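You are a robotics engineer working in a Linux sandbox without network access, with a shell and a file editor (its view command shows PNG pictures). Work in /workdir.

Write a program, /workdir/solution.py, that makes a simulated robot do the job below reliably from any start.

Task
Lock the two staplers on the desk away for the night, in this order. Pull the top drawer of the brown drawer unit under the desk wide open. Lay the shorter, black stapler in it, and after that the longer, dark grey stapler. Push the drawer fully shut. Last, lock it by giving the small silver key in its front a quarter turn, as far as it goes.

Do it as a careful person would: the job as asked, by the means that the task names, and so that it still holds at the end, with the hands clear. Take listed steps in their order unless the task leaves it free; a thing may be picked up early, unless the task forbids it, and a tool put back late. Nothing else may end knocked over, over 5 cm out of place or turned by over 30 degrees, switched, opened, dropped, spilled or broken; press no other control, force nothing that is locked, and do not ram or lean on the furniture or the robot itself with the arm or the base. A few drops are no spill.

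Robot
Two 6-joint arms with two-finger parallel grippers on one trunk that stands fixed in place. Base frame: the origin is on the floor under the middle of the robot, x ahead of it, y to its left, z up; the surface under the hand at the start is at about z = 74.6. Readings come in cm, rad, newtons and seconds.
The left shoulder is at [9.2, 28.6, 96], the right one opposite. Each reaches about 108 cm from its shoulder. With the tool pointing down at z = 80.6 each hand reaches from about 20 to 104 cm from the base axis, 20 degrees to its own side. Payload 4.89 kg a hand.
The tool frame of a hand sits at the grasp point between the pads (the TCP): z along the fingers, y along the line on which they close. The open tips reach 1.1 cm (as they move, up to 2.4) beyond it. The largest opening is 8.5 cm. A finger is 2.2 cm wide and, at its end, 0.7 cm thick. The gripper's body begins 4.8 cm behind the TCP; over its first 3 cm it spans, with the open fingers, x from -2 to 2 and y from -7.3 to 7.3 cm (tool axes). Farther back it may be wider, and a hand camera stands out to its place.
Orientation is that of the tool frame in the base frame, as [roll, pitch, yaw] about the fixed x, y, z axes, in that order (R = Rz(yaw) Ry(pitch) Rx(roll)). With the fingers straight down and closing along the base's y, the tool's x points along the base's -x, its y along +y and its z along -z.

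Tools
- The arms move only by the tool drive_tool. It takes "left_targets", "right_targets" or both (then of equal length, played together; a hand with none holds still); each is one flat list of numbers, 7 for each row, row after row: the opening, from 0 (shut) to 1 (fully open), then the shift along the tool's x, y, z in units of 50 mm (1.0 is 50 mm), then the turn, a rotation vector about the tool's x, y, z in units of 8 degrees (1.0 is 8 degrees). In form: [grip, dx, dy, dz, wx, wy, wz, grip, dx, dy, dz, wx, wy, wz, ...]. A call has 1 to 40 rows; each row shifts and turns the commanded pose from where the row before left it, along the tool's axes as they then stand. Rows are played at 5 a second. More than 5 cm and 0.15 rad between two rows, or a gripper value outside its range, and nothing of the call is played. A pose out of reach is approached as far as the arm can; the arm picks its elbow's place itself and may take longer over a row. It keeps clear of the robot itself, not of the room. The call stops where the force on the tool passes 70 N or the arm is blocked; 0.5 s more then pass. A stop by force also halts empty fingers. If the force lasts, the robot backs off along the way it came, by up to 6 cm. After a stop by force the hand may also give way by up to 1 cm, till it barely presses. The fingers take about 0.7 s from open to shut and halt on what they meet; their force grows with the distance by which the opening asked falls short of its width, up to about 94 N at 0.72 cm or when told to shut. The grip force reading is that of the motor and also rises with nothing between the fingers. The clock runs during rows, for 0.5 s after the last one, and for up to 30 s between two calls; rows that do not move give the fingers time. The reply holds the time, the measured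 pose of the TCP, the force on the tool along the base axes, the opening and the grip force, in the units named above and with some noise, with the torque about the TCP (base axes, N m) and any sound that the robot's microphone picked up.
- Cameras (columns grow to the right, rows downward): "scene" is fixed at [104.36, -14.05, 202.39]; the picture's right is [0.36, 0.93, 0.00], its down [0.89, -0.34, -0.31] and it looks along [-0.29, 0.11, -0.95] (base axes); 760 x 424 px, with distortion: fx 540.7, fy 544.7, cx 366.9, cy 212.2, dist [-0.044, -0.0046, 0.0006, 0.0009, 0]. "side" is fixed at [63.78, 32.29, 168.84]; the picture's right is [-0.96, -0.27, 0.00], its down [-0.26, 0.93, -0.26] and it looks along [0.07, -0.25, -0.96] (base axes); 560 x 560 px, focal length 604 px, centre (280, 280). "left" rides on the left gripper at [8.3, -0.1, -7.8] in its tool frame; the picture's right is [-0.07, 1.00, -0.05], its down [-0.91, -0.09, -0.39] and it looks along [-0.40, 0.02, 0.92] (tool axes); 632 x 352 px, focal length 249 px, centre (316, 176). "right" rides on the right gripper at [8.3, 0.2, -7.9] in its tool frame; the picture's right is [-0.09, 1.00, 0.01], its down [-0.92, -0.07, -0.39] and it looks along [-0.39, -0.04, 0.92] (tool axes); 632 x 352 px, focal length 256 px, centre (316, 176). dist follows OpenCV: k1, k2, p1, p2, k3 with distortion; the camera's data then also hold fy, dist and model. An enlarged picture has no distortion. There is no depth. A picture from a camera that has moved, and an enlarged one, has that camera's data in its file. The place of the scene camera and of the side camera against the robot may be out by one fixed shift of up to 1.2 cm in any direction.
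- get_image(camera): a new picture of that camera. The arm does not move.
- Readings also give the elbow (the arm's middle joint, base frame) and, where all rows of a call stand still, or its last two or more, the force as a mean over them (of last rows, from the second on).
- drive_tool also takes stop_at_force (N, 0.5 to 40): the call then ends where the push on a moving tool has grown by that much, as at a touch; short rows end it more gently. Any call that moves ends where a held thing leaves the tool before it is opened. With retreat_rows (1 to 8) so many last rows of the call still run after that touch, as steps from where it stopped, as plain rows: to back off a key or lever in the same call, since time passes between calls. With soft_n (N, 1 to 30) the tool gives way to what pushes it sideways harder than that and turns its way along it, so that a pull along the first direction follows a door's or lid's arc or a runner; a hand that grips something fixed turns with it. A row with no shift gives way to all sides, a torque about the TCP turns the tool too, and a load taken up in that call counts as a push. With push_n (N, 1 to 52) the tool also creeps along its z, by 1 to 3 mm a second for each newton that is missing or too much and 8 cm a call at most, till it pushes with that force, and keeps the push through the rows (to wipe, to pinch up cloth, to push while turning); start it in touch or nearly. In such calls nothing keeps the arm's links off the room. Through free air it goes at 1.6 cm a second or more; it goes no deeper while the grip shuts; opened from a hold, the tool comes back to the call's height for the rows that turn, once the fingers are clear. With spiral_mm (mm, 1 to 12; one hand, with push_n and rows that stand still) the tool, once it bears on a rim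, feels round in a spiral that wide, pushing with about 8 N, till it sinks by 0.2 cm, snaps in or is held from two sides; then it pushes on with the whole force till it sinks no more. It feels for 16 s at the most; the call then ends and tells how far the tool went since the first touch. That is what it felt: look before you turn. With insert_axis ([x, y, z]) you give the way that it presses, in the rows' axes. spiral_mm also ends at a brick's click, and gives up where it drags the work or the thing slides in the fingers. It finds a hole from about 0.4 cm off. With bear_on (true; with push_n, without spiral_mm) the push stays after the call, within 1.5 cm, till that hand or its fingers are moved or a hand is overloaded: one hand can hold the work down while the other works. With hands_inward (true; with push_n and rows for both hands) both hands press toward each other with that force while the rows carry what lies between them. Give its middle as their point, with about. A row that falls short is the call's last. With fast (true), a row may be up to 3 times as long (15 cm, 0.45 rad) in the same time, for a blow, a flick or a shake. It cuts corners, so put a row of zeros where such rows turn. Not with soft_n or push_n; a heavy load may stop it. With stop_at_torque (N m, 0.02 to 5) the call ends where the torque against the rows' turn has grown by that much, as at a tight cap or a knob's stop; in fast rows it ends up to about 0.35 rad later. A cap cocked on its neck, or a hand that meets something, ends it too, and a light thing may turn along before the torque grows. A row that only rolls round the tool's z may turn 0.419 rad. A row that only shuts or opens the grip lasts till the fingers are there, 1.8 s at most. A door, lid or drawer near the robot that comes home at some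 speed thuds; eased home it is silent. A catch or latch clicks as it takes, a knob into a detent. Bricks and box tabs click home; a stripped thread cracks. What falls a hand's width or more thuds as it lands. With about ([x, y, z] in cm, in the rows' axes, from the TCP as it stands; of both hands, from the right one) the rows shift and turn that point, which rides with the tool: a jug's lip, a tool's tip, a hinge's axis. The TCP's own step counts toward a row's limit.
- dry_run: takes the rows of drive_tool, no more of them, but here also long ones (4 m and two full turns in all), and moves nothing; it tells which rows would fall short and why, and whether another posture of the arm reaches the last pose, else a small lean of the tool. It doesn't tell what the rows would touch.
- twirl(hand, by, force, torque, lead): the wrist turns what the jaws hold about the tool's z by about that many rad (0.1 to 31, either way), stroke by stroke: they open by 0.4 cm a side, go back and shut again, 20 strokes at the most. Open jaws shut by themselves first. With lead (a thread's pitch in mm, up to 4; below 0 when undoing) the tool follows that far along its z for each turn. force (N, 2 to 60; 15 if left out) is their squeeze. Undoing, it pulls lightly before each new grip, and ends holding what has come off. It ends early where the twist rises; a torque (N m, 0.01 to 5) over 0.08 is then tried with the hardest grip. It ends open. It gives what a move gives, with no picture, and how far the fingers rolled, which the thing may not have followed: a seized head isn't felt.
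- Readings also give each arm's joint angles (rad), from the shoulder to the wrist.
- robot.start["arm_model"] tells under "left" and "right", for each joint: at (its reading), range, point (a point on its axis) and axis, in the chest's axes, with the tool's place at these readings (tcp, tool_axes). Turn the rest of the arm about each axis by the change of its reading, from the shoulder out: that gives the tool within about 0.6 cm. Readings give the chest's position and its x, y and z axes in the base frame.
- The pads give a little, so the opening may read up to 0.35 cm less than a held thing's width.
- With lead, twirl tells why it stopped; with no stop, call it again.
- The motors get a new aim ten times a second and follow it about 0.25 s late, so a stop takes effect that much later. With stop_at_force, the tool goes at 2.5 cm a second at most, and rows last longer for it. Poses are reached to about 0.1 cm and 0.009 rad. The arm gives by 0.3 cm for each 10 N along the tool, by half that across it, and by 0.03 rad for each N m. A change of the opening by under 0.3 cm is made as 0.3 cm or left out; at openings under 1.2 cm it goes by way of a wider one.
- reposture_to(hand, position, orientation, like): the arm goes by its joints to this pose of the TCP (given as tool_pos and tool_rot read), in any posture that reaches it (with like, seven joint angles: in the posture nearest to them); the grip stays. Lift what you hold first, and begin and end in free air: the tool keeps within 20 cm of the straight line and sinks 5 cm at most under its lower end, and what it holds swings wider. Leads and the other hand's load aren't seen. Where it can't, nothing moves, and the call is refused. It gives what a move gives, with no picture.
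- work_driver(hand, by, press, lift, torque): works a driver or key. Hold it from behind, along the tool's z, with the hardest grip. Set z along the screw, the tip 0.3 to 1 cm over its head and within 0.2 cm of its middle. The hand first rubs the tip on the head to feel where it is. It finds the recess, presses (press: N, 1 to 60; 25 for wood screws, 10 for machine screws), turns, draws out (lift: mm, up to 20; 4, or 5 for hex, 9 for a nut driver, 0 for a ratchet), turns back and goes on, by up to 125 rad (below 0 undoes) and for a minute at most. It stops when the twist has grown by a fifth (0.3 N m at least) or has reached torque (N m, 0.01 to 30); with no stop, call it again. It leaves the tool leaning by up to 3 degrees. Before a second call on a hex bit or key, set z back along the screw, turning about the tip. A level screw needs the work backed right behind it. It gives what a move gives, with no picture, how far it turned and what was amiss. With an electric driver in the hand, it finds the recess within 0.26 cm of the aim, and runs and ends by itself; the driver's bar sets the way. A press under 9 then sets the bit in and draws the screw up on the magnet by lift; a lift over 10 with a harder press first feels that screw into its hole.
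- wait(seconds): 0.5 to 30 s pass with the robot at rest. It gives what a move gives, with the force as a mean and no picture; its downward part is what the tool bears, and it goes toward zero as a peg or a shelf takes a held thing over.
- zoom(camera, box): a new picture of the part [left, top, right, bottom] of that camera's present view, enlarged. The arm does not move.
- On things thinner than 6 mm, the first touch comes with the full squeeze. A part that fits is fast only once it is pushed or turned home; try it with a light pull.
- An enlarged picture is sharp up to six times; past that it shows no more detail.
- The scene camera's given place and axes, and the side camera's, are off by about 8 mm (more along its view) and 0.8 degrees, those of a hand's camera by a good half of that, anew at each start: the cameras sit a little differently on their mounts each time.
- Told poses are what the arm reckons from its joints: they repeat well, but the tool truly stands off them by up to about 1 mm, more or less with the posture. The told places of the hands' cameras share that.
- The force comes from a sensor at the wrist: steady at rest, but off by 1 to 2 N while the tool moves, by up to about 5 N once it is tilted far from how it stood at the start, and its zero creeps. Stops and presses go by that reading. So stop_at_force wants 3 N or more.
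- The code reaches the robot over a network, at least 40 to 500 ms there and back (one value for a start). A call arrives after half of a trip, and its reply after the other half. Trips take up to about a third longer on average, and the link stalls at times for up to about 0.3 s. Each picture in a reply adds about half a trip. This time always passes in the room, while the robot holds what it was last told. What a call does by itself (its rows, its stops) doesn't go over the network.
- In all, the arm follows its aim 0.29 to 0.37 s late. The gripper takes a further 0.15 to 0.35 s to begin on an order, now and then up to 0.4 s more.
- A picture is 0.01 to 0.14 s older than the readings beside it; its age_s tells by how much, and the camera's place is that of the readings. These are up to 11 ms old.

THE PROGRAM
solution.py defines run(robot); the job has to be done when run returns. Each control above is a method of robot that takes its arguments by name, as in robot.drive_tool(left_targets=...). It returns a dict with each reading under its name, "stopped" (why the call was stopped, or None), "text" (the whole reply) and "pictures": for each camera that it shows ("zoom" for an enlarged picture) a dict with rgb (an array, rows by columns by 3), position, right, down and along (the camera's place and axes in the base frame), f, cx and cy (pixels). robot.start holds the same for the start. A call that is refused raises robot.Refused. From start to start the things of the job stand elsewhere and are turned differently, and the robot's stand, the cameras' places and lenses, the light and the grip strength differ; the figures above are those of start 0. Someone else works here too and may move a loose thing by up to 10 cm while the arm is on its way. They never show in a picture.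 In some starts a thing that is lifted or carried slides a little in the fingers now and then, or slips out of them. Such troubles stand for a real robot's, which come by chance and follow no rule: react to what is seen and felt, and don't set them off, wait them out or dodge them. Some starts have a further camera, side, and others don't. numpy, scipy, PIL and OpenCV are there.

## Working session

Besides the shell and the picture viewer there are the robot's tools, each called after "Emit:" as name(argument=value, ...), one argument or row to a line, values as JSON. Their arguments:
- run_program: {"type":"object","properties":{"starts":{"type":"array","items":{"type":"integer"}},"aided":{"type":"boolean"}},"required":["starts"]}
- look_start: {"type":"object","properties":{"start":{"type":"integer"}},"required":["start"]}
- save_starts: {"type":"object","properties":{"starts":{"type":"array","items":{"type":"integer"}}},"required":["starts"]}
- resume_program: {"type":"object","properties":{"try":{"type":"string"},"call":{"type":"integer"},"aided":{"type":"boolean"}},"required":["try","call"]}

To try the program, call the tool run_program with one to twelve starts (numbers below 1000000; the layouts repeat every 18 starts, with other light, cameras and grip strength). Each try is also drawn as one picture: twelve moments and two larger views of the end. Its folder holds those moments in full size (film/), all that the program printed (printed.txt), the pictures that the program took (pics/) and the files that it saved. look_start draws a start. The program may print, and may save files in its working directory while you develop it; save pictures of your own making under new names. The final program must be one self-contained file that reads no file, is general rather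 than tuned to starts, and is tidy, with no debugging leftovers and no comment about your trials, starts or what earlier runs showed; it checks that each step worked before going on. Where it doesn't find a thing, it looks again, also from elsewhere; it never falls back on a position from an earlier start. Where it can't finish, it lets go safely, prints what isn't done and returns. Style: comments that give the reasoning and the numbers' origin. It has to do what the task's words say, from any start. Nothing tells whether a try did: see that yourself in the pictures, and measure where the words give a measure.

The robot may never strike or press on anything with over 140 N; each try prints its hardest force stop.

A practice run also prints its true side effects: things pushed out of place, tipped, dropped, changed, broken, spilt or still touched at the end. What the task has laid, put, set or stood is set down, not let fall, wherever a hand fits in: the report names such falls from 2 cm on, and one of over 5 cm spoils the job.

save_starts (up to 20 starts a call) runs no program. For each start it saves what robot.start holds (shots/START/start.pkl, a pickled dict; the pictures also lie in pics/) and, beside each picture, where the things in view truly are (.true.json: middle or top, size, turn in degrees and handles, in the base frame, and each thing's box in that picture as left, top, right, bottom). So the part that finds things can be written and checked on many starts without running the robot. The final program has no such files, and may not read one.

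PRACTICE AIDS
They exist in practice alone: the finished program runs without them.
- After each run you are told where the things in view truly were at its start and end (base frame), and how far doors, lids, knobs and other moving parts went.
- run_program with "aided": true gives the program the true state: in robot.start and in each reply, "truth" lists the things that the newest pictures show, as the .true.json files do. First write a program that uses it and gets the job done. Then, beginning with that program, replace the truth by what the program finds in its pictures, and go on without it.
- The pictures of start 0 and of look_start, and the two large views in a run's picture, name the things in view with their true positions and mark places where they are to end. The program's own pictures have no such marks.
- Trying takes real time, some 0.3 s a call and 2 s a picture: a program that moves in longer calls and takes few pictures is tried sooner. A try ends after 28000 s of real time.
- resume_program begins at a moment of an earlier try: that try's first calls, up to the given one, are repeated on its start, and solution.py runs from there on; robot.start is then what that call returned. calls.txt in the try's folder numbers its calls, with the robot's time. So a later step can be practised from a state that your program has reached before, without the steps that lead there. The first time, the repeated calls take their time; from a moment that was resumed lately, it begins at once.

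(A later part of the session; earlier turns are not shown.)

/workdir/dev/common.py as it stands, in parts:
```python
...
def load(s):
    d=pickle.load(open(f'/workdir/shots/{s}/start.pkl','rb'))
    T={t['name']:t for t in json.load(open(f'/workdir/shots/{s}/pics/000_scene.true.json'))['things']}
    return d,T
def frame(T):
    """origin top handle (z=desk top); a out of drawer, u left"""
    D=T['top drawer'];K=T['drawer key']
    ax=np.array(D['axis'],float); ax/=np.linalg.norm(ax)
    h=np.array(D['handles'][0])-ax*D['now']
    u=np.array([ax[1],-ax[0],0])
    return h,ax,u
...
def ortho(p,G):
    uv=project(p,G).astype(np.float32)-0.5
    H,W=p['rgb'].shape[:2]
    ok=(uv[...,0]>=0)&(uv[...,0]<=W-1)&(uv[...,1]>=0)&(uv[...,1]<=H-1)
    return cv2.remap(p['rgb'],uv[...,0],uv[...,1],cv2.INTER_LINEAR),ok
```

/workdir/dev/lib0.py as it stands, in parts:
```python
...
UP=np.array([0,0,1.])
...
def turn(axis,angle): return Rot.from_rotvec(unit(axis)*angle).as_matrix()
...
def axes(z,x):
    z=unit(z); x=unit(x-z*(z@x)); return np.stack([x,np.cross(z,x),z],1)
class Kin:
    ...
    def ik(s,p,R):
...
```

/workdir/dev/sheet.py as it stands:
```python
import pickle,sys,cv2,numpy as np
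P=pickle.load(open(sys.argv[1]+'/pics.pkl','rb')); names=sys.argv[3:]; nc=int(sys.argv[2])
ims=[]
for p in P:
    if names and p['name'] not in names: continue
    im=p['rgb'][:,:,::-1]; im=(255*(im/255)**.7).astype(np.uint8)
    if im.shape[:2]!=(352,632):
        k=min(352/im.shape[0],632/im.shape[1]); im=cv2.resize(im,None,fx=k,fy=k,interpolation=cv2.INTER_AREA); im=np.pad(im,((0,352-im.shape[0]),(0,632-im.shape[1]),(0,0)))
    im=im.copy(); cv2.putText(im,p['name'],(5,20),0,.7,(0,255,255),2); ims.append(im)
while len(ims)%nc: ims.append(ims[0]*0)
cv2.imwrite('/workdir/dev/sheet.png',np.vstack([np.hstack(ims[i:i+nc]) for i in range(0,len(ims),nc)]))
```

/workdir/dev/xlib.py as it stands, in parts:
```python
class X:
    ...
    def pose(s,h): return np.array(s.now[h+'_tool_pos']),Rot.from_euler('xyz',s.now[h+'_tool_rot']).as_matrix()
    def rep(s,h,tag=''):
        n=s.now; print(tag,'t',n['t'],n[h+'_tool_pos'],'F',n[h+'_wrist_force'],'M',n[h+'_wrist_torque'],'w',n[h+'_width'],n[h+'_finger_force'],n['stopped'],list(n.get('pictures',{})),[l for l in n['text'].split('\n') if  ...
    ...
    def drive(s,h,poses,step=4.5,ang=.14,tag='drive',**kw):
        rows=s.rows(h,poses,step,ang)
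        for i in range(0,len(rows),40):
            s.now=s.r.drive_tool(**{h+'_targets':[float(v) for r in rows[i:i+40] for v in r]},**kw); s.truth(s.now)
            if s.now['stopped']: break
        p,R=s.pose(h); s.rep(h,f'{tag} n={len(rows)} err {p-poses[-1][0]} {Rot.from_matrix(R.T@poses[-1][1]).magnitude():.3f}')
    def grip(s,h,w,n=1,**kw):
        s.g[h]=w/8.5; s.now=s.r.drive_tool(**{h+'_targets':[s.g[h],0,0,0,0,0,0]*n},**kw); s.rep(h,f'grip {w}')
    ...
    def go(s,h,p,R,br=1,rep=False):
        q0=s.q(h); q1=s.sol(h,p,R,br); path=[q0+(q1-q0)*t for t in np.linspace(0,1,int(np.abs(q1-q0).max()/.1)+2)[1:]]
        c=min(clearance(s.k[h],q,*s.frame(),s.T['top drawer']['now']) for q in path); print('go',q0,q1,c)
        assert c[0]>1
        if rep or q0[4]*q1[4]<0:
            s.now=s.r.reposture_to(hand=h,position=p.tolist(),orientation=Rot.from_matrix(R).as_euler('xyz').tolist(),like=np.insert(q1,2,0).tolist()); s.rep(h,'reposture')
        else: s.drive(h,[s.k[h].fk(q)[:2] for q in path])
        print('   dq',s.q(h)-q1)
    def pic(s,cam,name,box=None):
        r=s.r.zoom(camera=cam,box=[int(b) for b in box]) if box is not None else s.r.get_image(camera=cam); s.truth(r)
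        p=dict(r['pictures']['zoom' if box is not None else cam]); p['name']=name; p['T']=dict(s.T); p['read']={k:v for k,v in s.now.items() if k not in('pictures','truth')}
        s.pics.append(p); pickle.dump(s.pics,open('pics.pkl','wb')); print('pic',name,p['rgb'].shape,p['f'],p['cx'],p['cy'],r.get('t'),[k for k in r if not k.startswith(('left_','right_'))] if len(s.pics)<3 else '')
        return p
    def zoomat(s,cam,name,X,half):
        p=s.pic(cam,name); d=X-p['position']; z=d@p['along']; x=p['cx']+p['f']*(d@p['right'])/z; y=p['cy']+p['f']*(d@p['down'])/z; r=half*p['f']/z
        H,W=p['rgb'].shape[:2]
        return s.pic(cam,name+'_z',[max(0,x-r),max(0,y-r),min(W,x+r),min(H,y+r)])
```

View /workdir/dev/sheet.png

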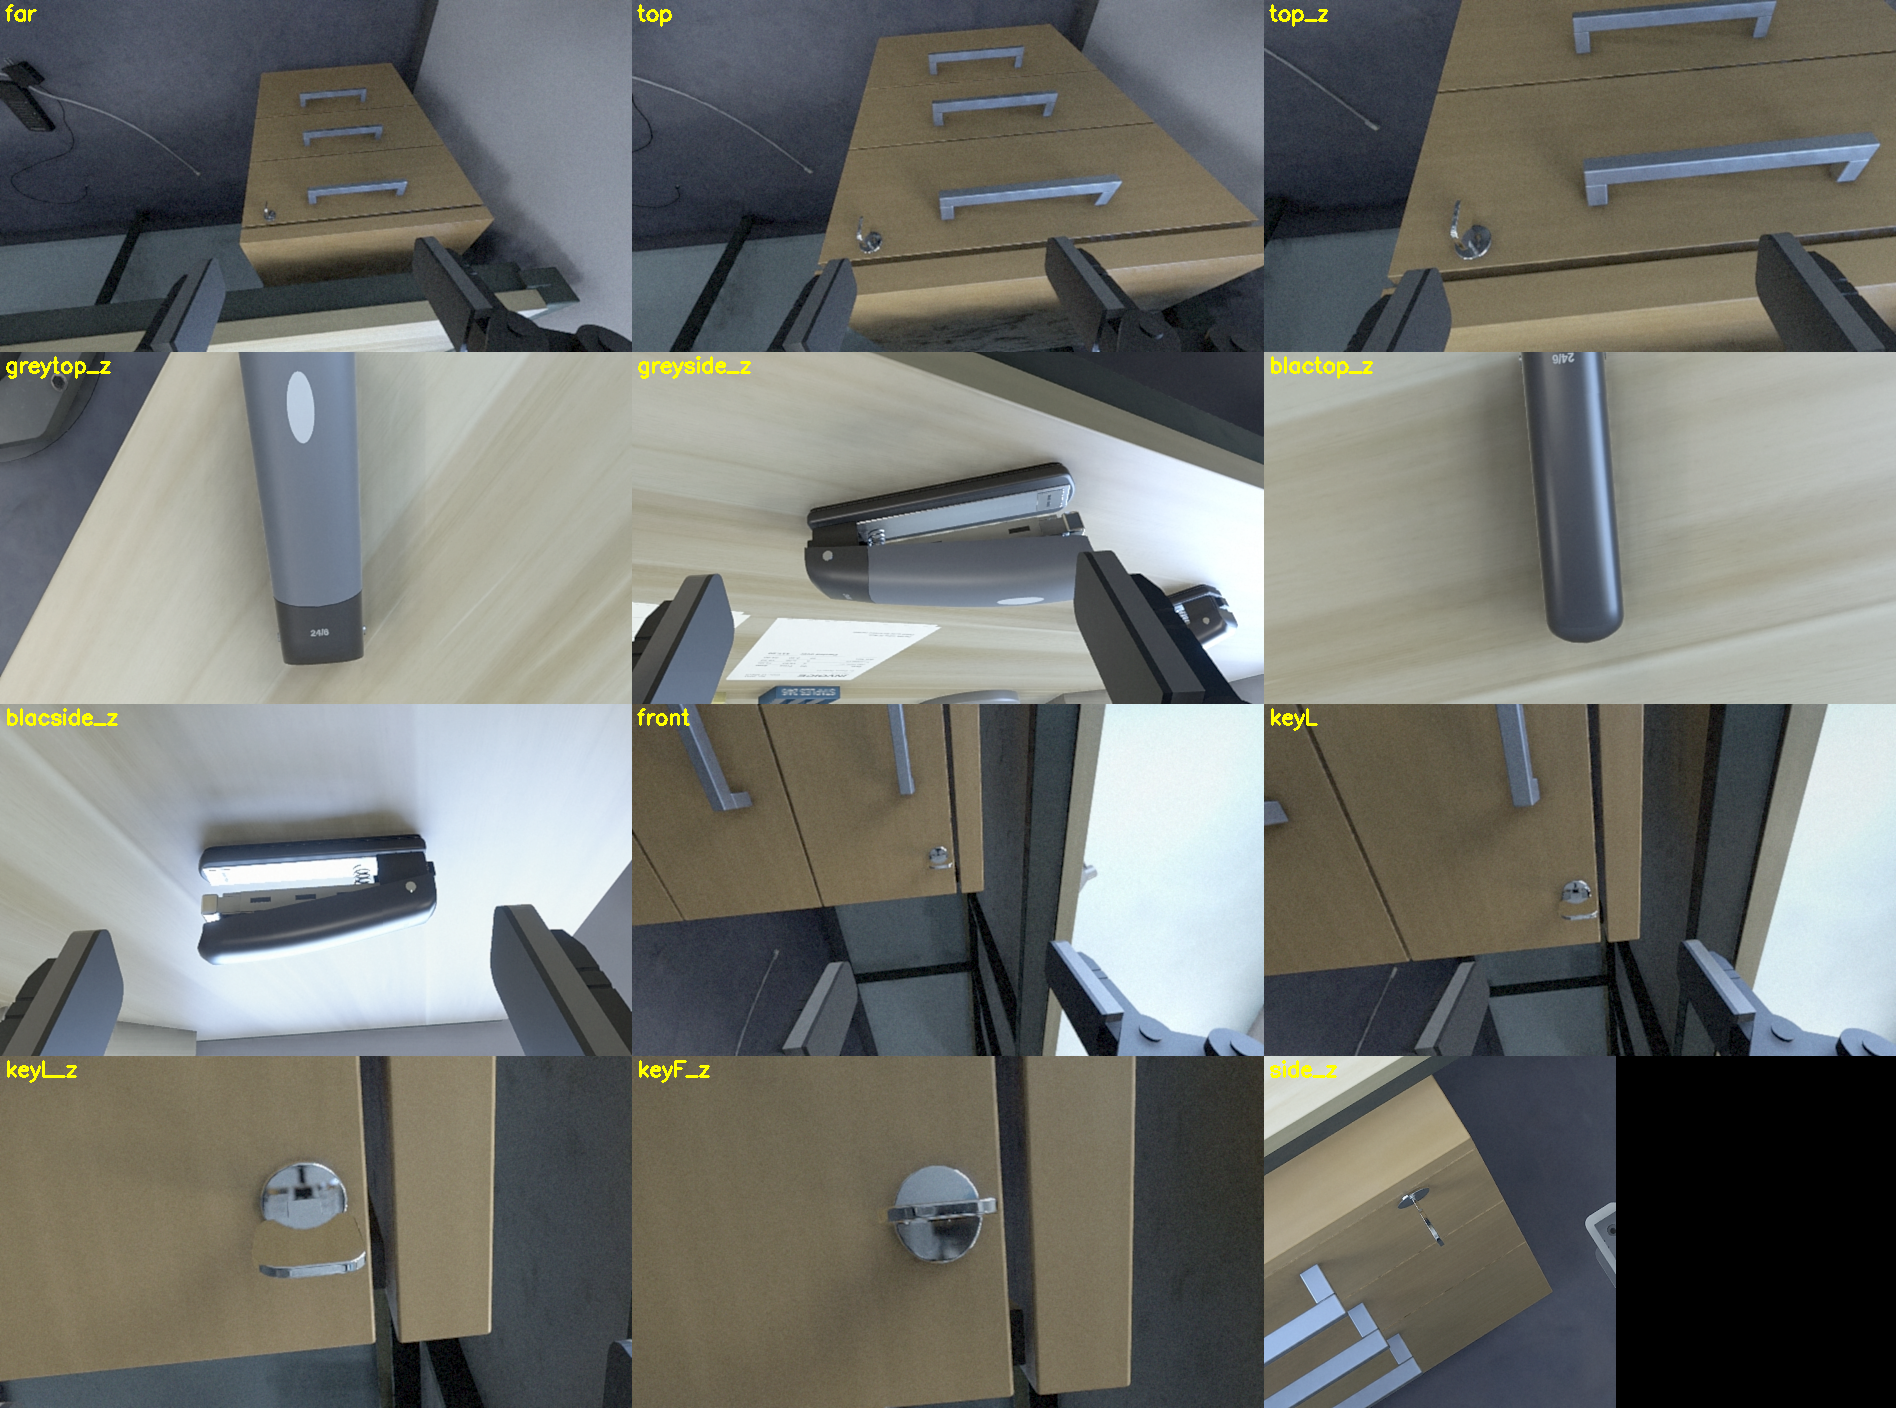

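```bash
cd /workdir/dev; cat > o1.py <<'E'
from common import *
P={p['name']:p for p in pickle.load(open('../runs/003_start0/pics.pkl','rb'))}
h,a,u=frame(P['far']['T']); UP=np.array([0,0,1.])
def show(nm,o,ex,ey,xr,yr,st,step):
    Y,X=np.meshgrid(np.arange(yr[0],yr[1],-st),np.arange(xr[0],xr[1],-st),indexing='ij')
    m,_=ortho(P[nm],o+X[...,None]*ex+Y[...,None]*ey); m=(255*(m/255)**.6).astype(np.uint8)[:,:,::-1].copy()
    for t in np.arange(-60,60,step):
        y=int((yr[0]-t)/st); x=int((xr[0]-t)/st)
        cv2.line(m,(0,y),(12,y),(0,255,255)); cv2.line(m,(x,0),(x,12),(0,255,255)); cv2.putText(m,'%g'%t,(12,y+4),0,.4,(0,255,255)); cv2.putText(m,'%g'%t,(x-8,24),0,.4,(0,255,255))
        for t2 in np.arange(-60,60,step): cv2.circle(m,(int((xr[0]-t2)/st),y),1,(0,255,255),-1)
    return m
ims=[show('top',h-3*a,u,UP,(25,-25),(10,-50),.1,5),show('keyF_z',h-3*a,u,UP,(-11,-21),(9,-3),.02,1),show('side_z',h,u,a,(-2,-22),(12,-12),.04,2)]
cv2.imwrite('sheet.png',np.hstack(ims))
E
python3 o1.py
```

```text
(no output)
```

View /workdir/dev/sheet.png

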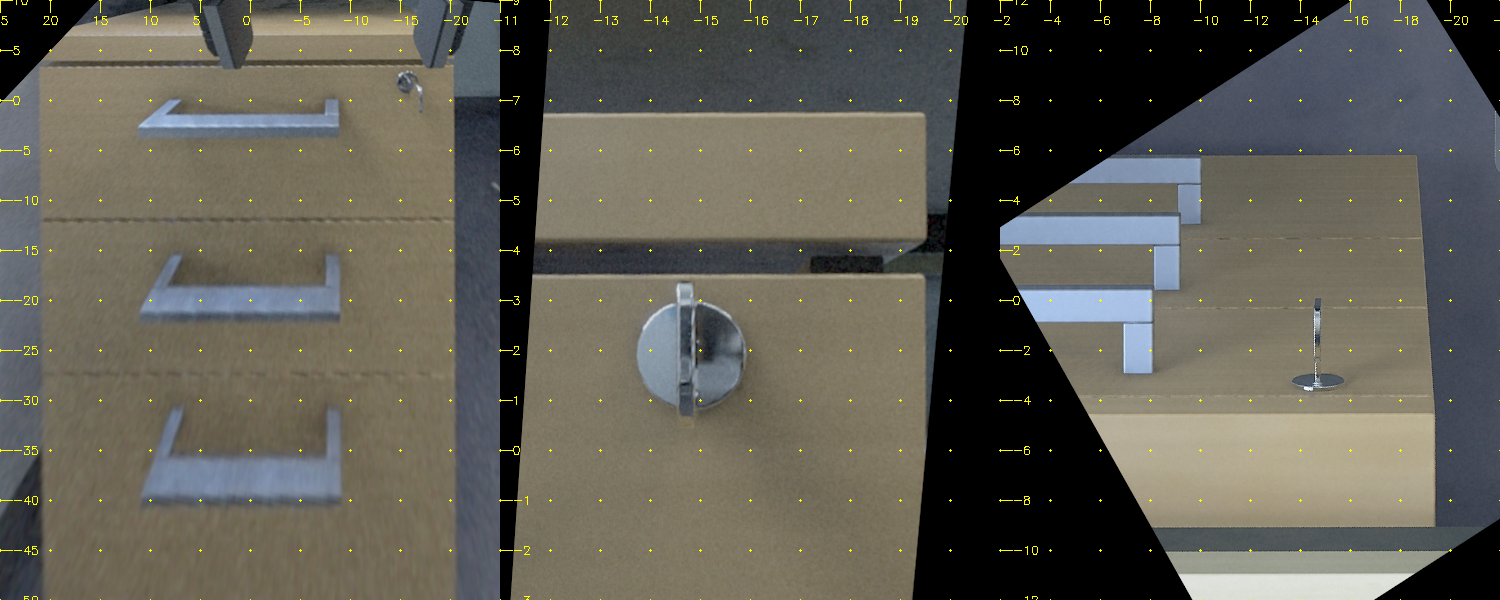

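```bash
cd /workdir/dev; sed -i "s/,list(n.get('pictures',{})),\[l for l in n\['text'\].split('\\\\n') if not l.startswith(('left_','right_','chest','t:'))\]/,[l for l in n['text'].split('\\\\n') if not l.startswith(('left_','right_','chest','t:','left joints','right joints'))],[k for k in n if k not in s.r.start and 'allow' not in k]/" xlib.py; grep -n "def rep" -A1 xlib.py | cut -c1-400
cat > e2.py <<'E'
def run(robot):
    x=X(robot); h,a,u=x.frame(); key=h-15.1*u+2.15*UP
    Z=lambda t:-a*np.cos(np.radians(t))-UP*np.sin(np.radians(t))
    z=Z(35); R=axes(z,-u); g=h-2.5*u-1.1*z
    for sx in (1,-1): print(x.k['left'].ik(g,axes(z,sx*u)))
    x.go('left',g-14*z+3*UP,R); x.grip('left',3.6); x.pic('left','pre')
    x.drive('left',[(g-2*z,R)],3); x.drive('left',[(g,R)],.5,stop_at_force=6); x.pic('left','at')
    x.grip('left',0,4,soft_n=5); x.pic('left','grip'); x.zoomat('side','sgrip',h,12)
    p,R1=x.pose('left'); print(p-g)
    for d in (.5,1,2,4): x.drive('left',[(p+d*a,R1)],.25,tag='pull')
    x.drive('left',[(p+30*a,R1)],2,tag='pull')
    x.drive('left',[(p+38*a,R1)],.4,tag='pull',stop_at_force=10); p2,R2=x.pose('left'); print((p2-p)@a)
    x.grip('left',3.6); x.drive('left',[(p2-6*z,R2)],2); x.pic('left','rel'); print(x.T['top drawer'])
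    x.drive('left',[(p2-6*z+18*UP,R2)])
    x.go('left',h+18*a+22*UP,axes(-UP,a)); x.pic('left','in'); x.zoomat('side','sin',h+15*a,28)
    x.grip('left',0); x.pic('left','shutf')
    x.drive('left',[(h+14*a-3*UP,axes(-UP,a))]); x.drive('left',[(h+14*a-13*UP,axes(-UP,a))],.4,stop_at_force=4,tag='floor'); print(x.pose('left')[0]-h)
    x.drive('left',[(h+14*a+24*UP,axes(-UP,a))]);x.grip('left',8.5)
    for nm,hh in(('grey stapler',3.0),('black stapler',3.0),('black stapler',4.0)):
        S=x.T[nm]; c=np.array(S['centre']); c[2]=S['foot_top_z'][0]; yaw=np.radians(S['yaw']); l=np.array([-np.sin(yaw),np.cos(yaw),0])
        if l[0]>0: l=-l
        Rg=axes(-UP,l)
        x.go('right',c+UP*14,Rg); x.pic('right',nm[:4]+'over')
        x.drive('right',[(c+hh*UP,Rg)],2); x.grip('right',2.6); x.pic('right',nm[:4]+'grip')
        x.drive('right',[(c+(hh+5)*UP,Rg)],1); x.now=robot.wait(seconds=.5); x.rep('right'); x.pic('right',nm[:4]+'lift'); x.zoomat('side',nm[:4]+'s',c+8*UP,12); print(x.T[nm],x.T[nm+' lever']['now'])
        x.drive('right',[(c+(hh+1)*UP,Rg)],1);x.drive('right',[(c+(hh-1)*UP,Rg)],.15,stop_at_force=3); x.pic('right','dn'); print(x.T[nm],x.T[nm+' lever']['now'])
        x.grip('right',8.5); x.drive('right',[(c+UP*14,Rg)])
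    x.go('right',np.array([50,-40,100.]),axes(-UP,np.array([-1.,0,0])))
    x.go('left',p2-6*z+18*UP,R2); x.grip('left',3.6); x.drive('left',[(p2-6*z,R2),(p2,R2)],2); x.grip('left',0,4,soft_n=5)
    x.drive('left',[(p+3*a,R1)],2,tag='push'); x.drive('left',[(p-1*a,R1)],.2,tag='push',stop_at_force=20); p3,R3=x.pose('left'); print((p3-p)@a)
    x.grip('left',3.6); x.drive('left',[(p3-20*z,R3)],3); x.pic('left','shut'); print(x.T['top drawer'])
    z=Z(20); Rk=axes(z,UP); print(x.k['left'].ik(key,Rk),x.k['left'].ik(key,turn(-a,1.6)@Rk))
    x.go('left',key+22*a+15*UP,Rk,br=-1)
    for t in (1.57,.8,0): x.go('left',key+5*a,turn(-a,t)@Rk,br=-1); x.zoomat('left','key%.0f'%(t*10),key-2*a,4)
    g=key-.3*a-1.3*z
    x.drive('left',[(g-2*z,Rk)],2); x.drive('left',[(g,Rk)],.5,stop_at_force=5); x.grip('left',0,4,soft_n=3); x.zoomat('left','kg',key,5)
    p,R=x.pose('left'); c=p+1.3*R[:,2]; print(p-g)
    for t0,t1 in ((0,.4),(.4,.8),(.8,1.3),(1.3,1.8)):
        x.drive('left',[(c+turn(-a,t)@(p-c),turn(-a,t)@R) for t in np.arange(t0+.04,t1+.01,.04)],stop_at_torque=.5,tag='turn')
        x.pic('left','kt'); print(x.T['drawer key']['now'],np.degrees(Rot.from_matrix(x.pose('left')[1]@R.T).as_rotvec()@-a))
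        if x.now['stopped']: break
    x.grip('left',3.6); p,R=x.pose('left'); x.drive('left',[(p+6*a,R)],2); x.zoomat('left','kend',key-2*a,4)
E
cat lib0.py xlib.py e2.py > ../solution.py
```

```text
14:    def rep(s,h,tag=''):
15-        n=s.now; print(tag,'t',n['t'],n[h+'_tool_pos'],'F',n[h+'_wrist_force'],'M',n[h+'_wrist_torque'],'w',n[h+'_width'],n[h+'_finger_force'],n['stopped'],[l for l in n['text'].split('\n') if not l.startswith(('left_','right_','chest','t:','left joints','right joints'))],[k for k in n if k not in s.r.start and 'allow' not in k])
```

Emit:
run_program(
  starts=[0],
  aided=true,
)

```text
start 0: the program ran to its end; ended at 189 s after 112 calls; force stops 0; side effects: none; picture: runs/004_start0/film.png
truly, at the start (base frame, cm): top drawer middle [109.7, 15.0, 49.3], slid to 0.0 (shut 0.0, open 35.0); black stapler middle [83.4, -17.4, 76.2], turned -139.0 degrees; grey stapler middle [55.5, -34.3, 76.2], turned 0.0 degrees; drawer key middle [86.9, 14.6, 57.5], turned to 0.0 degrees (shut 0.0, open 90.0); grey stapler lever middle [55.5, -33.5, 79.0], turned to -0.0 degrees (shut 0.0, open 10.0); grey stapler tray middle [55.5, -33.1, 77.3], slid to 0.02 (shut 0.0, open 8.2); black stapler release button middle [79.5, -12.9, 76.2], slid to -0.0 (shut 0.0, open 0.3); black stapler lever middle [83.7, -17.8, 78.8], turned to -0.0 degrees (shut 0.0, open 12.0); black stapler magazine middle [83.2, -17.2, 77.8], turned to 0.0 degrees (shut 0.0, open 8.0); black stapler tray middle [84.1, -18.3, 77.3], slid to 0.02 (shut 0.0, open 8.2); invoice bottom sheet middle [82.4, -49.4, 74.6], its own corners [[78.5, -37.1, 74.6], [69.6, -49.0, 74.6], [86.4, -61.6, 74.6], [95.3, -49.8, 74.6]], 100% lying open; invoice top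 sheet middle [82.9, -49.3, 74.7], its own corners [[79.3, -36.9, 74.7], [70.1, -48.5, 74.7], [86.5, -61.6, 74.7], [95.7, -50.0, 74.7]], 100% lying open
truly, at the end (base frame, cm): top drawer middle [109.7, 15.0, 49.3], slid to 0.02 (shut 0.0, open 35.0); black stapler middle [83.4, -17.4, 76.2], turned -139.0 degrees; grey stapler middle [55.4, -34.3, 76.2], turned 0.0 degrees; drawer key middle [86.8, 14.5, 57.5], turned to 90.0 degrees (shut 0.0, open 90.0); grey stapler lever middle [55.4, -33.5, 79.0], turned to -0.0 degrees (shut 0.0, open 10.0); grey stapler tray middle [55.4, -33.1, 77.3], slid to 0.01 (shut 0.0, open 8.2); black stapler release button middle [79.5, -12.9, 76.2], slid to -0.0 (shut 0.0, open 0.3); middle drawer middle [109.8, 15.0, 34.3], slid to 0.0 (shut 0.0, open 35.0); order form bottom sheet middle [69.5, -63.3, 74.6], its own corners [[67.1, -50.7, 74.6], [56.8, -61.3, 74.6], [71.9, -75.9, 74.6], [82.2, -65.2, 74.6]], 100% lying open; order form top sheet middle [70.0, -63.2, 74.7], its own corners [[67.9, -50.5, 74.7], [57.3, -60.9, 74.7], [72.1, -75.9, 74.7], [82.6, -65.5, 74.7]], 100% lying open; invoice bottom sheet middle [82.4, -49.4, 74.6], its own corners [[78.5, -37.1, 74.6], [69.6, -49.0, 74.6], [86.4, -61.6, 74.6], [95.3, -49.8, 74.6]], 100% lying open; invoice top sheet middle [82.9, -49.3, 74.7], its own corners [[79.3, -36.9, 74.7], [70.1, -48.5, 74.7], [86.5, -61.6, 74.7], [95.7, -50.0, 74.7]], 100% lying open; black stapler lever middle [83.7, -17.7, 78.8], turned to -0.0 degrees (shut 0.0, open 12.0)
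truly, parts that move: top drawer slides from 0 (shut) to 350 (open) mm: 0 at the start, 0 to 299.3 on the way, 0.2 at the end; drawer key turns from 0 (shut) to 90 (open) degrees: 0 at the start, 0 to 90 on the way, 90 at the end; grey stapler lever turns from 0 (shut) to 10 (open) degrees: -0 at the start, -0 to -0 on the way, -0 at the end; grey stapler tray slides from 0 (shut) to 82 (open) mm: 0.2 at the start, 0.1 to 0.2 on the way, 0.1 at the end; black stapler release button slides from 0 (shut) to 3 (open) mm: -0 at the start, -0 to -0 on the way, -0 at the end; black stapler lever turns from 0 (shut) to 12 (open) degrees: -0 at the start, -0 to -0 on the way, -0 at the end; black stapler magazine turns from 0 (shut) to 8 (open) degrees: 0 at the start, 0 to 0 on the way, 0 at the end; black stapler tray slides from 0 (shut) to 82 (open) mm: 0.2 at the start, 0.2 to 0.2 on the way, 0.2 at the end
.5, 1.2, -0.3] M [-0.09, 0.06, -0.22] w 3.55 0.2 None [] []
   dq [-0. -0. -0. -0.  0.  0.]
pic key8 (352, 632, 3) 248.9 316.0 176.0 None 
pic key8_z (352, 632, 3) 679.1 322.8 191.0 None 
go [-0.04  1.26  1.49  0.9  -1.07 -0.96] [-0.12  1.28  1.32  0.53 -0.79 -0.37] (8.1, 'fore-w3')
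drive n=6 err [-0.07  0.01 -0.02] 0.007 t 162.7 [80.3, 20.38, 57.43] F [1.2, 0.6, -0.8] M [-0.11, 0.02, -0.16] w 3.55 0.0 None [] []
   dq [ 0.   -0.    0.   -0.01 -0.   -0.  ]
pic key0 (352, 632, 3) 248.9 316.0 176.0 None 
pic key0_z (352, 632, 3) 684.4 327.0 195.2 None 
drive n=2 err [ 0.08 -0.04  0.  ] 0.007 t 164.9 [82.1, 18.87, 58.58] F [0.8, 0.7, -0.6] M [-0.11, 0.04, -0.13] w 3.55 0.1 None [] []
drive n=4 err [-0.06  0.09  0.02] 0.002 t 166.7 [83.37, 17.76, 57.91] F [0.6, 0.7, -0.7] M [-0.12, 0.0, -0.12] w 3.55 0.1 None [] []
grip 0 t 169.3 [83.38, 17.64, 57.9] F [-0.9, -1.5, -0.6] M [-0.17, -0.08, -0.25] w 0.29 88.8 None [] ['left_mean force', 'right_mean force']
pic kg (352, 632, 3) 248.9 316.0 176.0 None 
pic kg_z (352, 632, 3) 449.2 307.0 34.3 None 
[-0.05 -0.03  0.01]
turn n=10 err [-0.02  0.01  0.03] 0.007 t 173.2 [83.25, 17.52, 57.9] F [0.1, -1.8, -0.7] M [-0.76, -0.36, -0.3] w 0.29 89.1 None [] []
pic kt (352, 632, 3) 248.9 316.0 176.0 None 
22.5 22.565239161067836
turn n=10 err [-0.   -0.01  0.  ] 0.006 t 176.6 [83.17, 17.39, 57.77] F [2.1, 1.2, 0.8] M [-0.31, 0.23, -0.25] w 0.29 89.1 None [] []
pic kt (352, 632, 3) 248.9 316.0 176.0 None 
45.8 46.04253014872017
turn n=12 err [-0.02  0.02 -0.02] 0.004 t 180.4 [83.08, 17.34, 57.57] F [0.8, 3.6, 2.3] M [-0.48, 0.05, -0.91] w 0.29 89.1 None [] []
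pic kt (352, 632, 3) 248.9 316.0 176.0 None 
73.0 73.3167213830729
turn n=12 err [-0.01  0.01  0.05] 0.201 t 183.6 [83.08, 17.32, 57.42] F [1.4, 2.2, 2.0] M [-0.27, 0.24, -0.34] w 0.29 88.9 stopped in row 10 (left hand): the torque grew by the amount asked; the commanded pose is now the measured one ['stopped in row 10 (left hand): the torque grew by the amount asked; the commanded pose is now the measured one'] ['stopped in row 10 (left hand)']
pic kt (352, 632, 3) 248.9 316.0 176.0 None 
90.0 90.49728648437576
grip 3.6 t 185.8 [83.08, 17.32, 57.42] F [1.0, 1.9, 0.3] M [-0.02, 0.09, -0.26] w 3.59 0.2 None [] ['left_mean force', 'right_mean force']
drive n=4 err [ 0.02 -0.03  0.05] 0.001 t 187.7 [78.6, 21.25, 57.47] F [1.3, 1.3, 0.3] M [-0.03, 0.08, -0.19] w 3.59 0.2 None [] []
pic kend (352, 632, 3) 248.9 316.0 176.0 None 
pic kend_z (352, 632, 3) 755.2 328.1 230.6 None
```

```bash
cd /workdir; grep -v -e '^pic' -e dq -e '^go' runs/004_start0/printed.txt | sed -e "s/None \[\] .*//" -e "s/\['stopped.*//" -e "s/, 'box.*\]}/}/" -e "s/ M \[[^]]*\]//" | head -72 | cut -c1-230;  python3 dev/sheet.py runs/004_start0 3 grip sgrip_z rel in sin_z shutf greyover greylift greys_z blaclift kend_z
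```

```text
[array([-0.16,  1.55,  1.07,  3.35,  0.88, -2.18]), array([-0.16,  1.59,  0.47, -0.35, -0.88,  0.96])]
[array([-0.16,  1.55,  1.07,  3.35,  0.88,  0.96]), array([-0.16,  1.59,  0.47, -0.35, -0.88, -2.18])]
drive n=17 err [-0.02  0.01 -0.01] 0.003 t 4.4 [83.14, 34.7, 66.95] F [1.1, 0.5, -0.7] w 8.51 0.2 
grip 3.6 t 6.4 [83.13, 34.67, 66.97] F [0.8, 0.5, -0.6] w 3.69 0.1 
drive n=5 err [ 0.01 -0.    0.03] 0.004 t 8.8 [90.55, 28.2, 57.11] F [0.9, 0.4, -0.7] w 3.69 0.1 
drive n=5 err [-0.   -0.01 -0.03] 0.004 t 10.7 [91.77, 27.11, 55.9] F [0.8, 0.0, -0.5] w 3.69 0.2 
grip 0 t 13.4 [91.75, 27.14, 55.86] F [0.1, -1.3, 1.6] w 1.56 93.4 
[-0.02  0.02 -0.07]
pull n=3 err [ 0.25 -0.2  -0.01] 0.007 t 16.3 [91.62, 27.27, 55.85] F [7.4, -4.8, -0.7] w 1.56 93.9 
pull n=4 err [-0.11  0.13 -0.02] 0.006 t 18.3 [90.89, 27.93, 55.84] F [4.4, -3.7, -0.6] w 1.56 93.6 
pull n=4 err [-0.06  0.07 -0.01] 0.004 t 20.0 [90.19, 28.53, 55.85] F [2.8, -2.8, 0.4] w 1.56 94.0 
pull n=8 err [ 0.    0.02 -0.02] 0.005 t 22.6 [88.75, 29.8, 55.84] F [3.7, -0.1, -2.5] w 1.56 93.2 
pull n=13 err [ 0.16 -0.06  0.02] 0.012 t 26.1 [69.39, 46.9, 55.88] F [2.6, -2.4, -25.2] w 1.56 93.6 
pull n=21 err [ 6.08 -5.28  0.02] 0.008 t 27.5 [69.3, 46.96, 55.88] F [-3.0, -1.5, -3.2] w 1.56 94.1 stopped in row 2 (left hand): the force on the tool changed by as much as was asked; the commanded pose now lies on the row's lin
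29.94716333167579
grip 3.6 t 29.6 [69.35, 46.92, 55.89] F [1.1, -0.1, -0.7] w 3.59 0.5 
drive n=4 err [-0.08 -0.06  0.1 ] 0.006 t 31.4 [65.53, 50.15, 59.42] F [1.1, -0.2, -1.4] w 3.59 0.3 
{'name': 'top drawer', 'centre': [87.4, 34.7, 49.3], 'handles': [[71.7, 48.1, 55.3]], 'moves': 'slides', 'axis': [-0.75, 0.66, 0.0], 'now': 29.81, 'shut_open': [0.0, 35.0]}
drive n=4 err [-0.1  -0.08 -0.01] 0.006 t 33.6 [65.51, 50.13, 77.31] F [1.2, -0.1, -1.5] w 3.59 0.0 
drive n=22 err [0.09 0.05 0.11] 0.006 t 39.1 [80.68, 40.34, 77.41] F [0.3, 0.2, -0.5] w 3.59 0.1 
grip 0 t 42.1 [80.68, 40.33, 77.42] F [0.5, 0.1, -0.6] w 0.0 75.1 
drive n=6 err [ 0.01  0.04 -0.05] 0.004 t 44.8 [83.6, 37.69, 52.25] F [0.2, 0.1, -0.1] w 0.0 74.6 
floor n=25 err [0.03 0.   6.7 ] 0.004 t 47.8 [83.62, 37.65, 49.0] F [0.3, -0.7, 1.7] w 0.0 74.9 stopped in row 11 (left hand): the force on the tool changed by as much as was asked; the commanded pose now lies on the row's line, a
[-10.48   9.25  -6.3 ]
drive n=7 err [-0.03  0.02  0.05] 0.004 t 50.3 [83.56, 37.67, 79.35] F [0.0, -0.1, -1.0] w 0.0 74.3 
grip 8.5 t 52.2 [83.58, 37.66, 79.23] F [0.2, -0.1, -0.7] w 8.51 0.0 
drive n=13 err [ 0.04  0.01 -0.04] 0.003 t 55.8 [55.54, -34.29, 88.56] F [-0.1, 0.3, 0.0] w 8.51 0.0 
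drive n=6 err [ 0.01  0.03 -0.03] 0.004 t 58.5 [55.51, -34.27, 77.57] F [-0.1, 0.2, 0.2] w 8.51 0.0 
grip 2.6 t 62.0 [55.6, -34.3, 77.75] F [-0.9, -0.5, 10.0] w 3.88 93.9 
drive n=5 err [-0.07 -0.01 -0.13] 0.007 t 65.2 [55.43, -34.31, 82.47] F [0.3, -0.1, -2.4] w 3.88 93.9 
 t 66.6 [55.43, -34.31, 82.47] F [0.2, 0.0, -2.2] w 3.88 93.9 
{'name': 'grey stapler', 'centre': [55.4, -34.3, 80.9], 'size': [4.2, 13.8, 3.2], 'yaw': -1.0, 'tilt': 0, 'foot_top_z': [79.3, 82.6]} -0.0
drive n=4 err [-0.04 -0.02  0.  ] 0.002 t 69.7 [55.46, -34.32, 78.6] F [-0.1, -0.1, -2.2] w 3.88 93.7 
drive n=14 err [-0.05  0.01  1.17] 0.004 t 72.1 [55.45, -34.29, 77.77] F [0.2, 0.0, -2.0] w 3.88 93.8 stopped in row 8 (right hand): the force on the tool changed by as much as was asked; the commanded pose now lies on the row's l
{'name': 'grey stapler', 'centre': [55.4, -34.3, 76.3], 'size': [4.2, 13.8, 3.2], 'yaw': 0.0, 'tilt': 0, 'foot_top_z': [74.6, 77.9]} -0.0
grip 8.5 t 74.5 [55.47, -34.3, 77.78] F [0.0, -0.1, -0.2] w 8.51 0.1 
drive n=3 err [-0.01  0.02 -0.06] 0.003 t 76.1 [55.49, -34.28, 88.54] F [-0.2, 0.1, -0.2] w 8.51 0.0 
drive n=11 err [ 0.04 -0.03 -0.01] 0.006 t 79.2 [83.44, -17.43, 88.59] F [-0.1, 0.0, -0.1] w 8.51 0.0 
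drive n=6 err [0.05 0.01 0.03] 0.005 t 81.9 [83.45, -17.39, 77.63] F [-0.5, 0.3, -0.2] w 8.51 0.0 
grip 2.6 t 84.2 [83.43, -17.32, 77.76] F [0.5, -0.9, 2.0] w 3.15 53.0 
drive n=5 err [-0.02 -0.06 -0.08] 0.003 t 86.6 [83.38, -17.46, 82.52] F [-0.7, 0.2, -1.5] w 3.15 52.1 
 t 88.0 [83.37, -17.48, 82.5] F [0.0, 0.0, -1.7] w 3.15 51.6 
{'name': 'black stapler', 'centre': [83.4, -17.5, 81.0], 'size': [3.4, 11.8, 3.2], 'yaw': -139.0, 'tilt': 0, 'foot_top_z': [79.4, 82.6]} -0.0
drive n=4 err [ 0.03  0.   -0.03] 0.007 t 91.2 [83.43, -17.4, 78.57] F [-0.2, -0.5, -1.3] w 3.15 51.7 
drive n=14 err [0.06 0.02 1.18] 0.005 t 93.8 [83.46, -17.38, 77.78] F [0.9, 0.1, 0.1] w 3.15 51.4 stopped in row 9 (right hand): the force on the tool changed by as much as was asked; the commanded pose now lies on the row's line,
{'name': 'black stapler', 'centre': [83.5, -17.4, 76.2], 'size': [3.4, 11.8, 3.2], 'yaw': -139.0, 'tilt': 0, 'foot_top_z': [74.6, 77.8]} -0.0
grip 8.5 t 96.3 [83.45, -17.37, 77.79] F [0.5, 0.2, -0.2] w 8.51 0.2 
drive n=3 err [-0.05  0.04  0.05] 0.004 t 97.9 [83.35, -17.36, 88.65] F [0.0, 0.1, -0.1] w 8.51 0.1 
drive n=1 err [ 0.02 -0.04 -0.14] 0.006 t 99.1 [83.52, -17.44, 88.46] F [0.2, -0.5, -0.1] w 8.51 0.0 
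drive n=5 err [0.11 0.04 0.13] 0.006 t 101.5 [83.61, -17.36, 78.73] F [-0.5, -0.4, 0.2] w 8.51 0.1 
grip 2.6 t 103.9 [83.59, -17.36, 78.75] F [-1.0, 0.6, 0.3] w 3.15 53.6 
drive n=5 err [ 0.   0.  -0.1] 0.005 t 106.3 [83.5, -17.4, 83.5] F [0.0, -0.1, -1.7] w 3.15 53.6 
 t 107.6 [83.5, -17.4, 83.51] F [-0.1, -0.3, -1.4] w 3.15 53.8 
{'name': 'black stapler', 'centre': [83.5, -17.4, 81.0], 'size': [3.4, 11.8, 3.2], 'yaw': -139.0, 'tilt': 1, 'foot_top_z': [79.4, 82.7]} -0.0
drive n=4 err [0.03 0.   0.04] 0.004 t 110.7 [83.53, -17.4, 79.64] F [0.3, 0.0, -1.2] w 3.15 53.5 
drive n=14 err [ 0.03 -0.01  1.13] 0.005 t 113.2 [83.53, -17.41, 78.73] F [-0.7, 0.0, 0.6] w 3.15 53.4 stopped in row 9 (right hand): the force on the tool changed by as much as was asked; the commanded pose now lies on the row's 
{'name': 'black stapler', 'centre': [83.5, -17.4, 76.2], 'size': [3.4, 11.8, 3.2], 'yaw': -139.0, 'tilt': 1, 'foot_top_z': [74.6, 77.9]} -0.0
grip 8.5 t 115.5 [83.53, -17.42, 78.73] F [0.1, -0.3, 0.1] w 8.51 0.1 
drive n=3 err [ 0.   -0.08  0.01] 0.003 t 117.0 [83.5, -17.48, 88.61] F [-0.1, 0.1, -0.7] w 8.51 0.0 
drive n=13 err [-0.07  0.18  0.03] 0.007 t 120.6 [49.93, -39.82, 100.03] F [-0.1, -0.1, -0.1] w 8.51 0.1 
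drive n=22 err [-0.06  0.05  0.07] 0.003 t 126.0 [65.55, 50.26, 77.39] F [1.0, -0.1, -1.1] w 8.51 0.0 
grip 3.6 t 128.1 [65.56, 50.25, 77.41] F [1.2, 0.1, -1.2] w 3.59 0.2 
drive n=13 err [ 0.01 -0.04 -0.04] 0.008 t 131.6 [69.31, 46.92, 55.84] F [0.6, 0.6, -0.6] w 3.59 0.2 
grip 0 t 134.2 [69.27, 46.96, 55.93] F [3.6, -1.1, 4.5] w 1.56 93.4 
push n=14 err [-0.02 -0.02  0.04] 0.009 t 137.9 [89.48, 29.1, 55.9] F [-0.9, -0.9, 6.4] w 1.56 93.9 
push n=20 err [-0.82  0.7   0.02] 0.013 t 142.4 [91.68, 27.18, 55.88] F [2.7, -1.8, 4.1] w 1.56 93.3 stopped in row 18 (left hand): the force on the tool changed by as much as was asked; the commanded pose now lies on the row's li
0.07897506198026819
grip 3.6 t 143.9 [91.74, 27.15, 55.78] F [0.5, 0.3, -0.5] w 3.55 0.1 
drive n=7 err [-0.04 -0.   -0.  ] 0.010 t 146.3 [79.34, 38.0, 67.35] F [1.0, 0.1, -0.8] w 3.55 0.1 
{'name': 'top drawer', 'centre': [109.7, 15.0, 49.3], 'handles': [[94.1, 28.4, 55.3]], 'moves': 'slides', 'axis': [-0.75, 0.66, 0.0], 'now': 0.0, 'shut_open': [0.0, 35.0]}
[array([-0.06,  1.63,  1.17,  3.89,  0.85,  2.82]), array([-0.06,  1.34,  1.16,  0.45, -0.85, -0.33])] [array([0.05, 1.88, 0.84, 4.3 , 1.25, 1.55]), array([ 0.05,  1.39,  1.38,  1.21, -1.25, -1.59])]
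reposture t 151.3 [67.58, 31.61, 72.48] F [1.2, 0.4, -0.4] w 3.55 0.0 
```

View /workdir/dev/sheet.png

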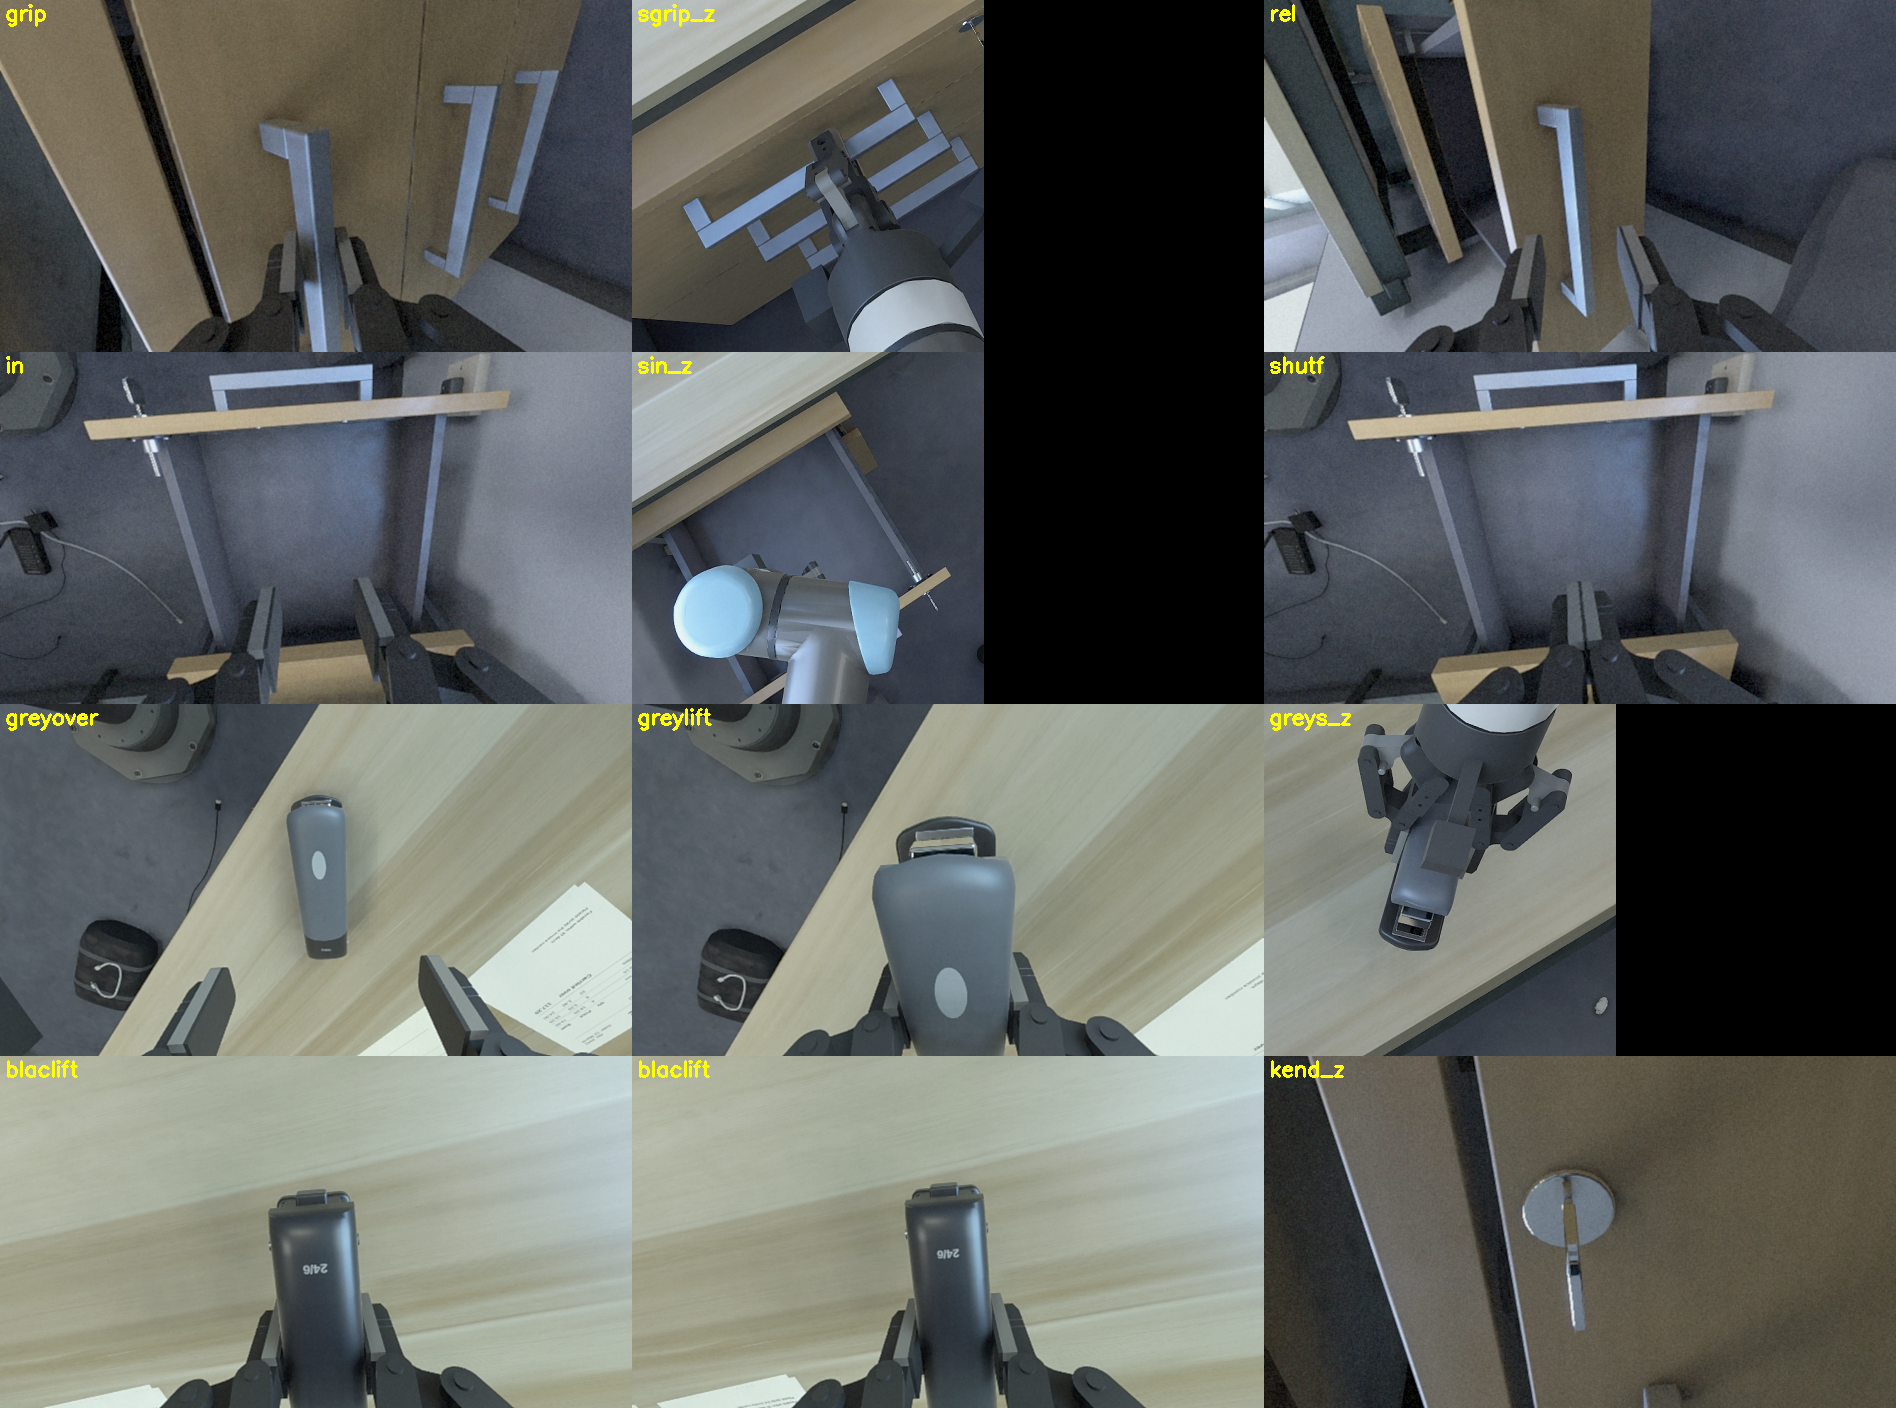

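```bash
cd /workdir; grep -o "\['stopped.*" runs/004_start0/printed.txt | head -3; sed -n 1,12p runs/004_start0/calls.txt | cut -c1-200; cd dev; cat > o2.py <<'E'
exec(open('o1.py').read().split('ims=')[0])
P0=P
P={p['name']:p for p in pickle.load(open('../runs/004_start0/pics.pkl','rb'))}
ims=[show('in',h-0*UP,u,a,(25,-25),(35,-10),.1,5),show('sin_z',h-0*UP,u,a,(25,-25),(35,-10),.1,5),show('in',h-8.7*UP,u,a,(25,-25),(35,-10),.1,5)]
r=[]
for nm in('grey stapler','black stapler'):
    S=P0['far']['T'][nm]; c=np.array(S['centre']); c[2]=S['foot_top_z'][0]; yaw=np.radians(S['yaw']); l=np.array([-np.sin(yaw),np.cos(yaw),0]); w=np.cross(UP,l)
    P.update(P0); sg=np.sign((P[nm[:4]+'side_z']['position']-c)@w)
    r.append(np.hstack([show(nm[:4]+'side_z',c+sg*w*S['size'][0]*.47,l,UP,(9,-9.75),(7.5,-1),.025,1),show(nm[:4]+'over',c+3.8*UP,l,w,(9,-9.75),(4.5,-4),.025,1)]))
cv2.imwrite('sheet.png',np.vstack([np.hstack(ims)]+r))
E
python3 o2.py
```

```text
['stopped', 'text', 'taken', 'truth', 'pictures']
['stopped', 'text', 'taken', 'truth', 'pictures']
['stopped in row 2 (left hand)']
1 4.4 s drive_tool
2 6.4 s drive_tool
3 6.7 s get_image
4 8.8 s drive_tool
5 10.7 s drive_tool
6 10.9 s get_image
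7 13.4 s drive_tool
8 13.7 s get_image
9 14.2 s get_image
10 14.6 s zoom
11 16.3 s drive_tool
12 18.3 s drive_tool
```

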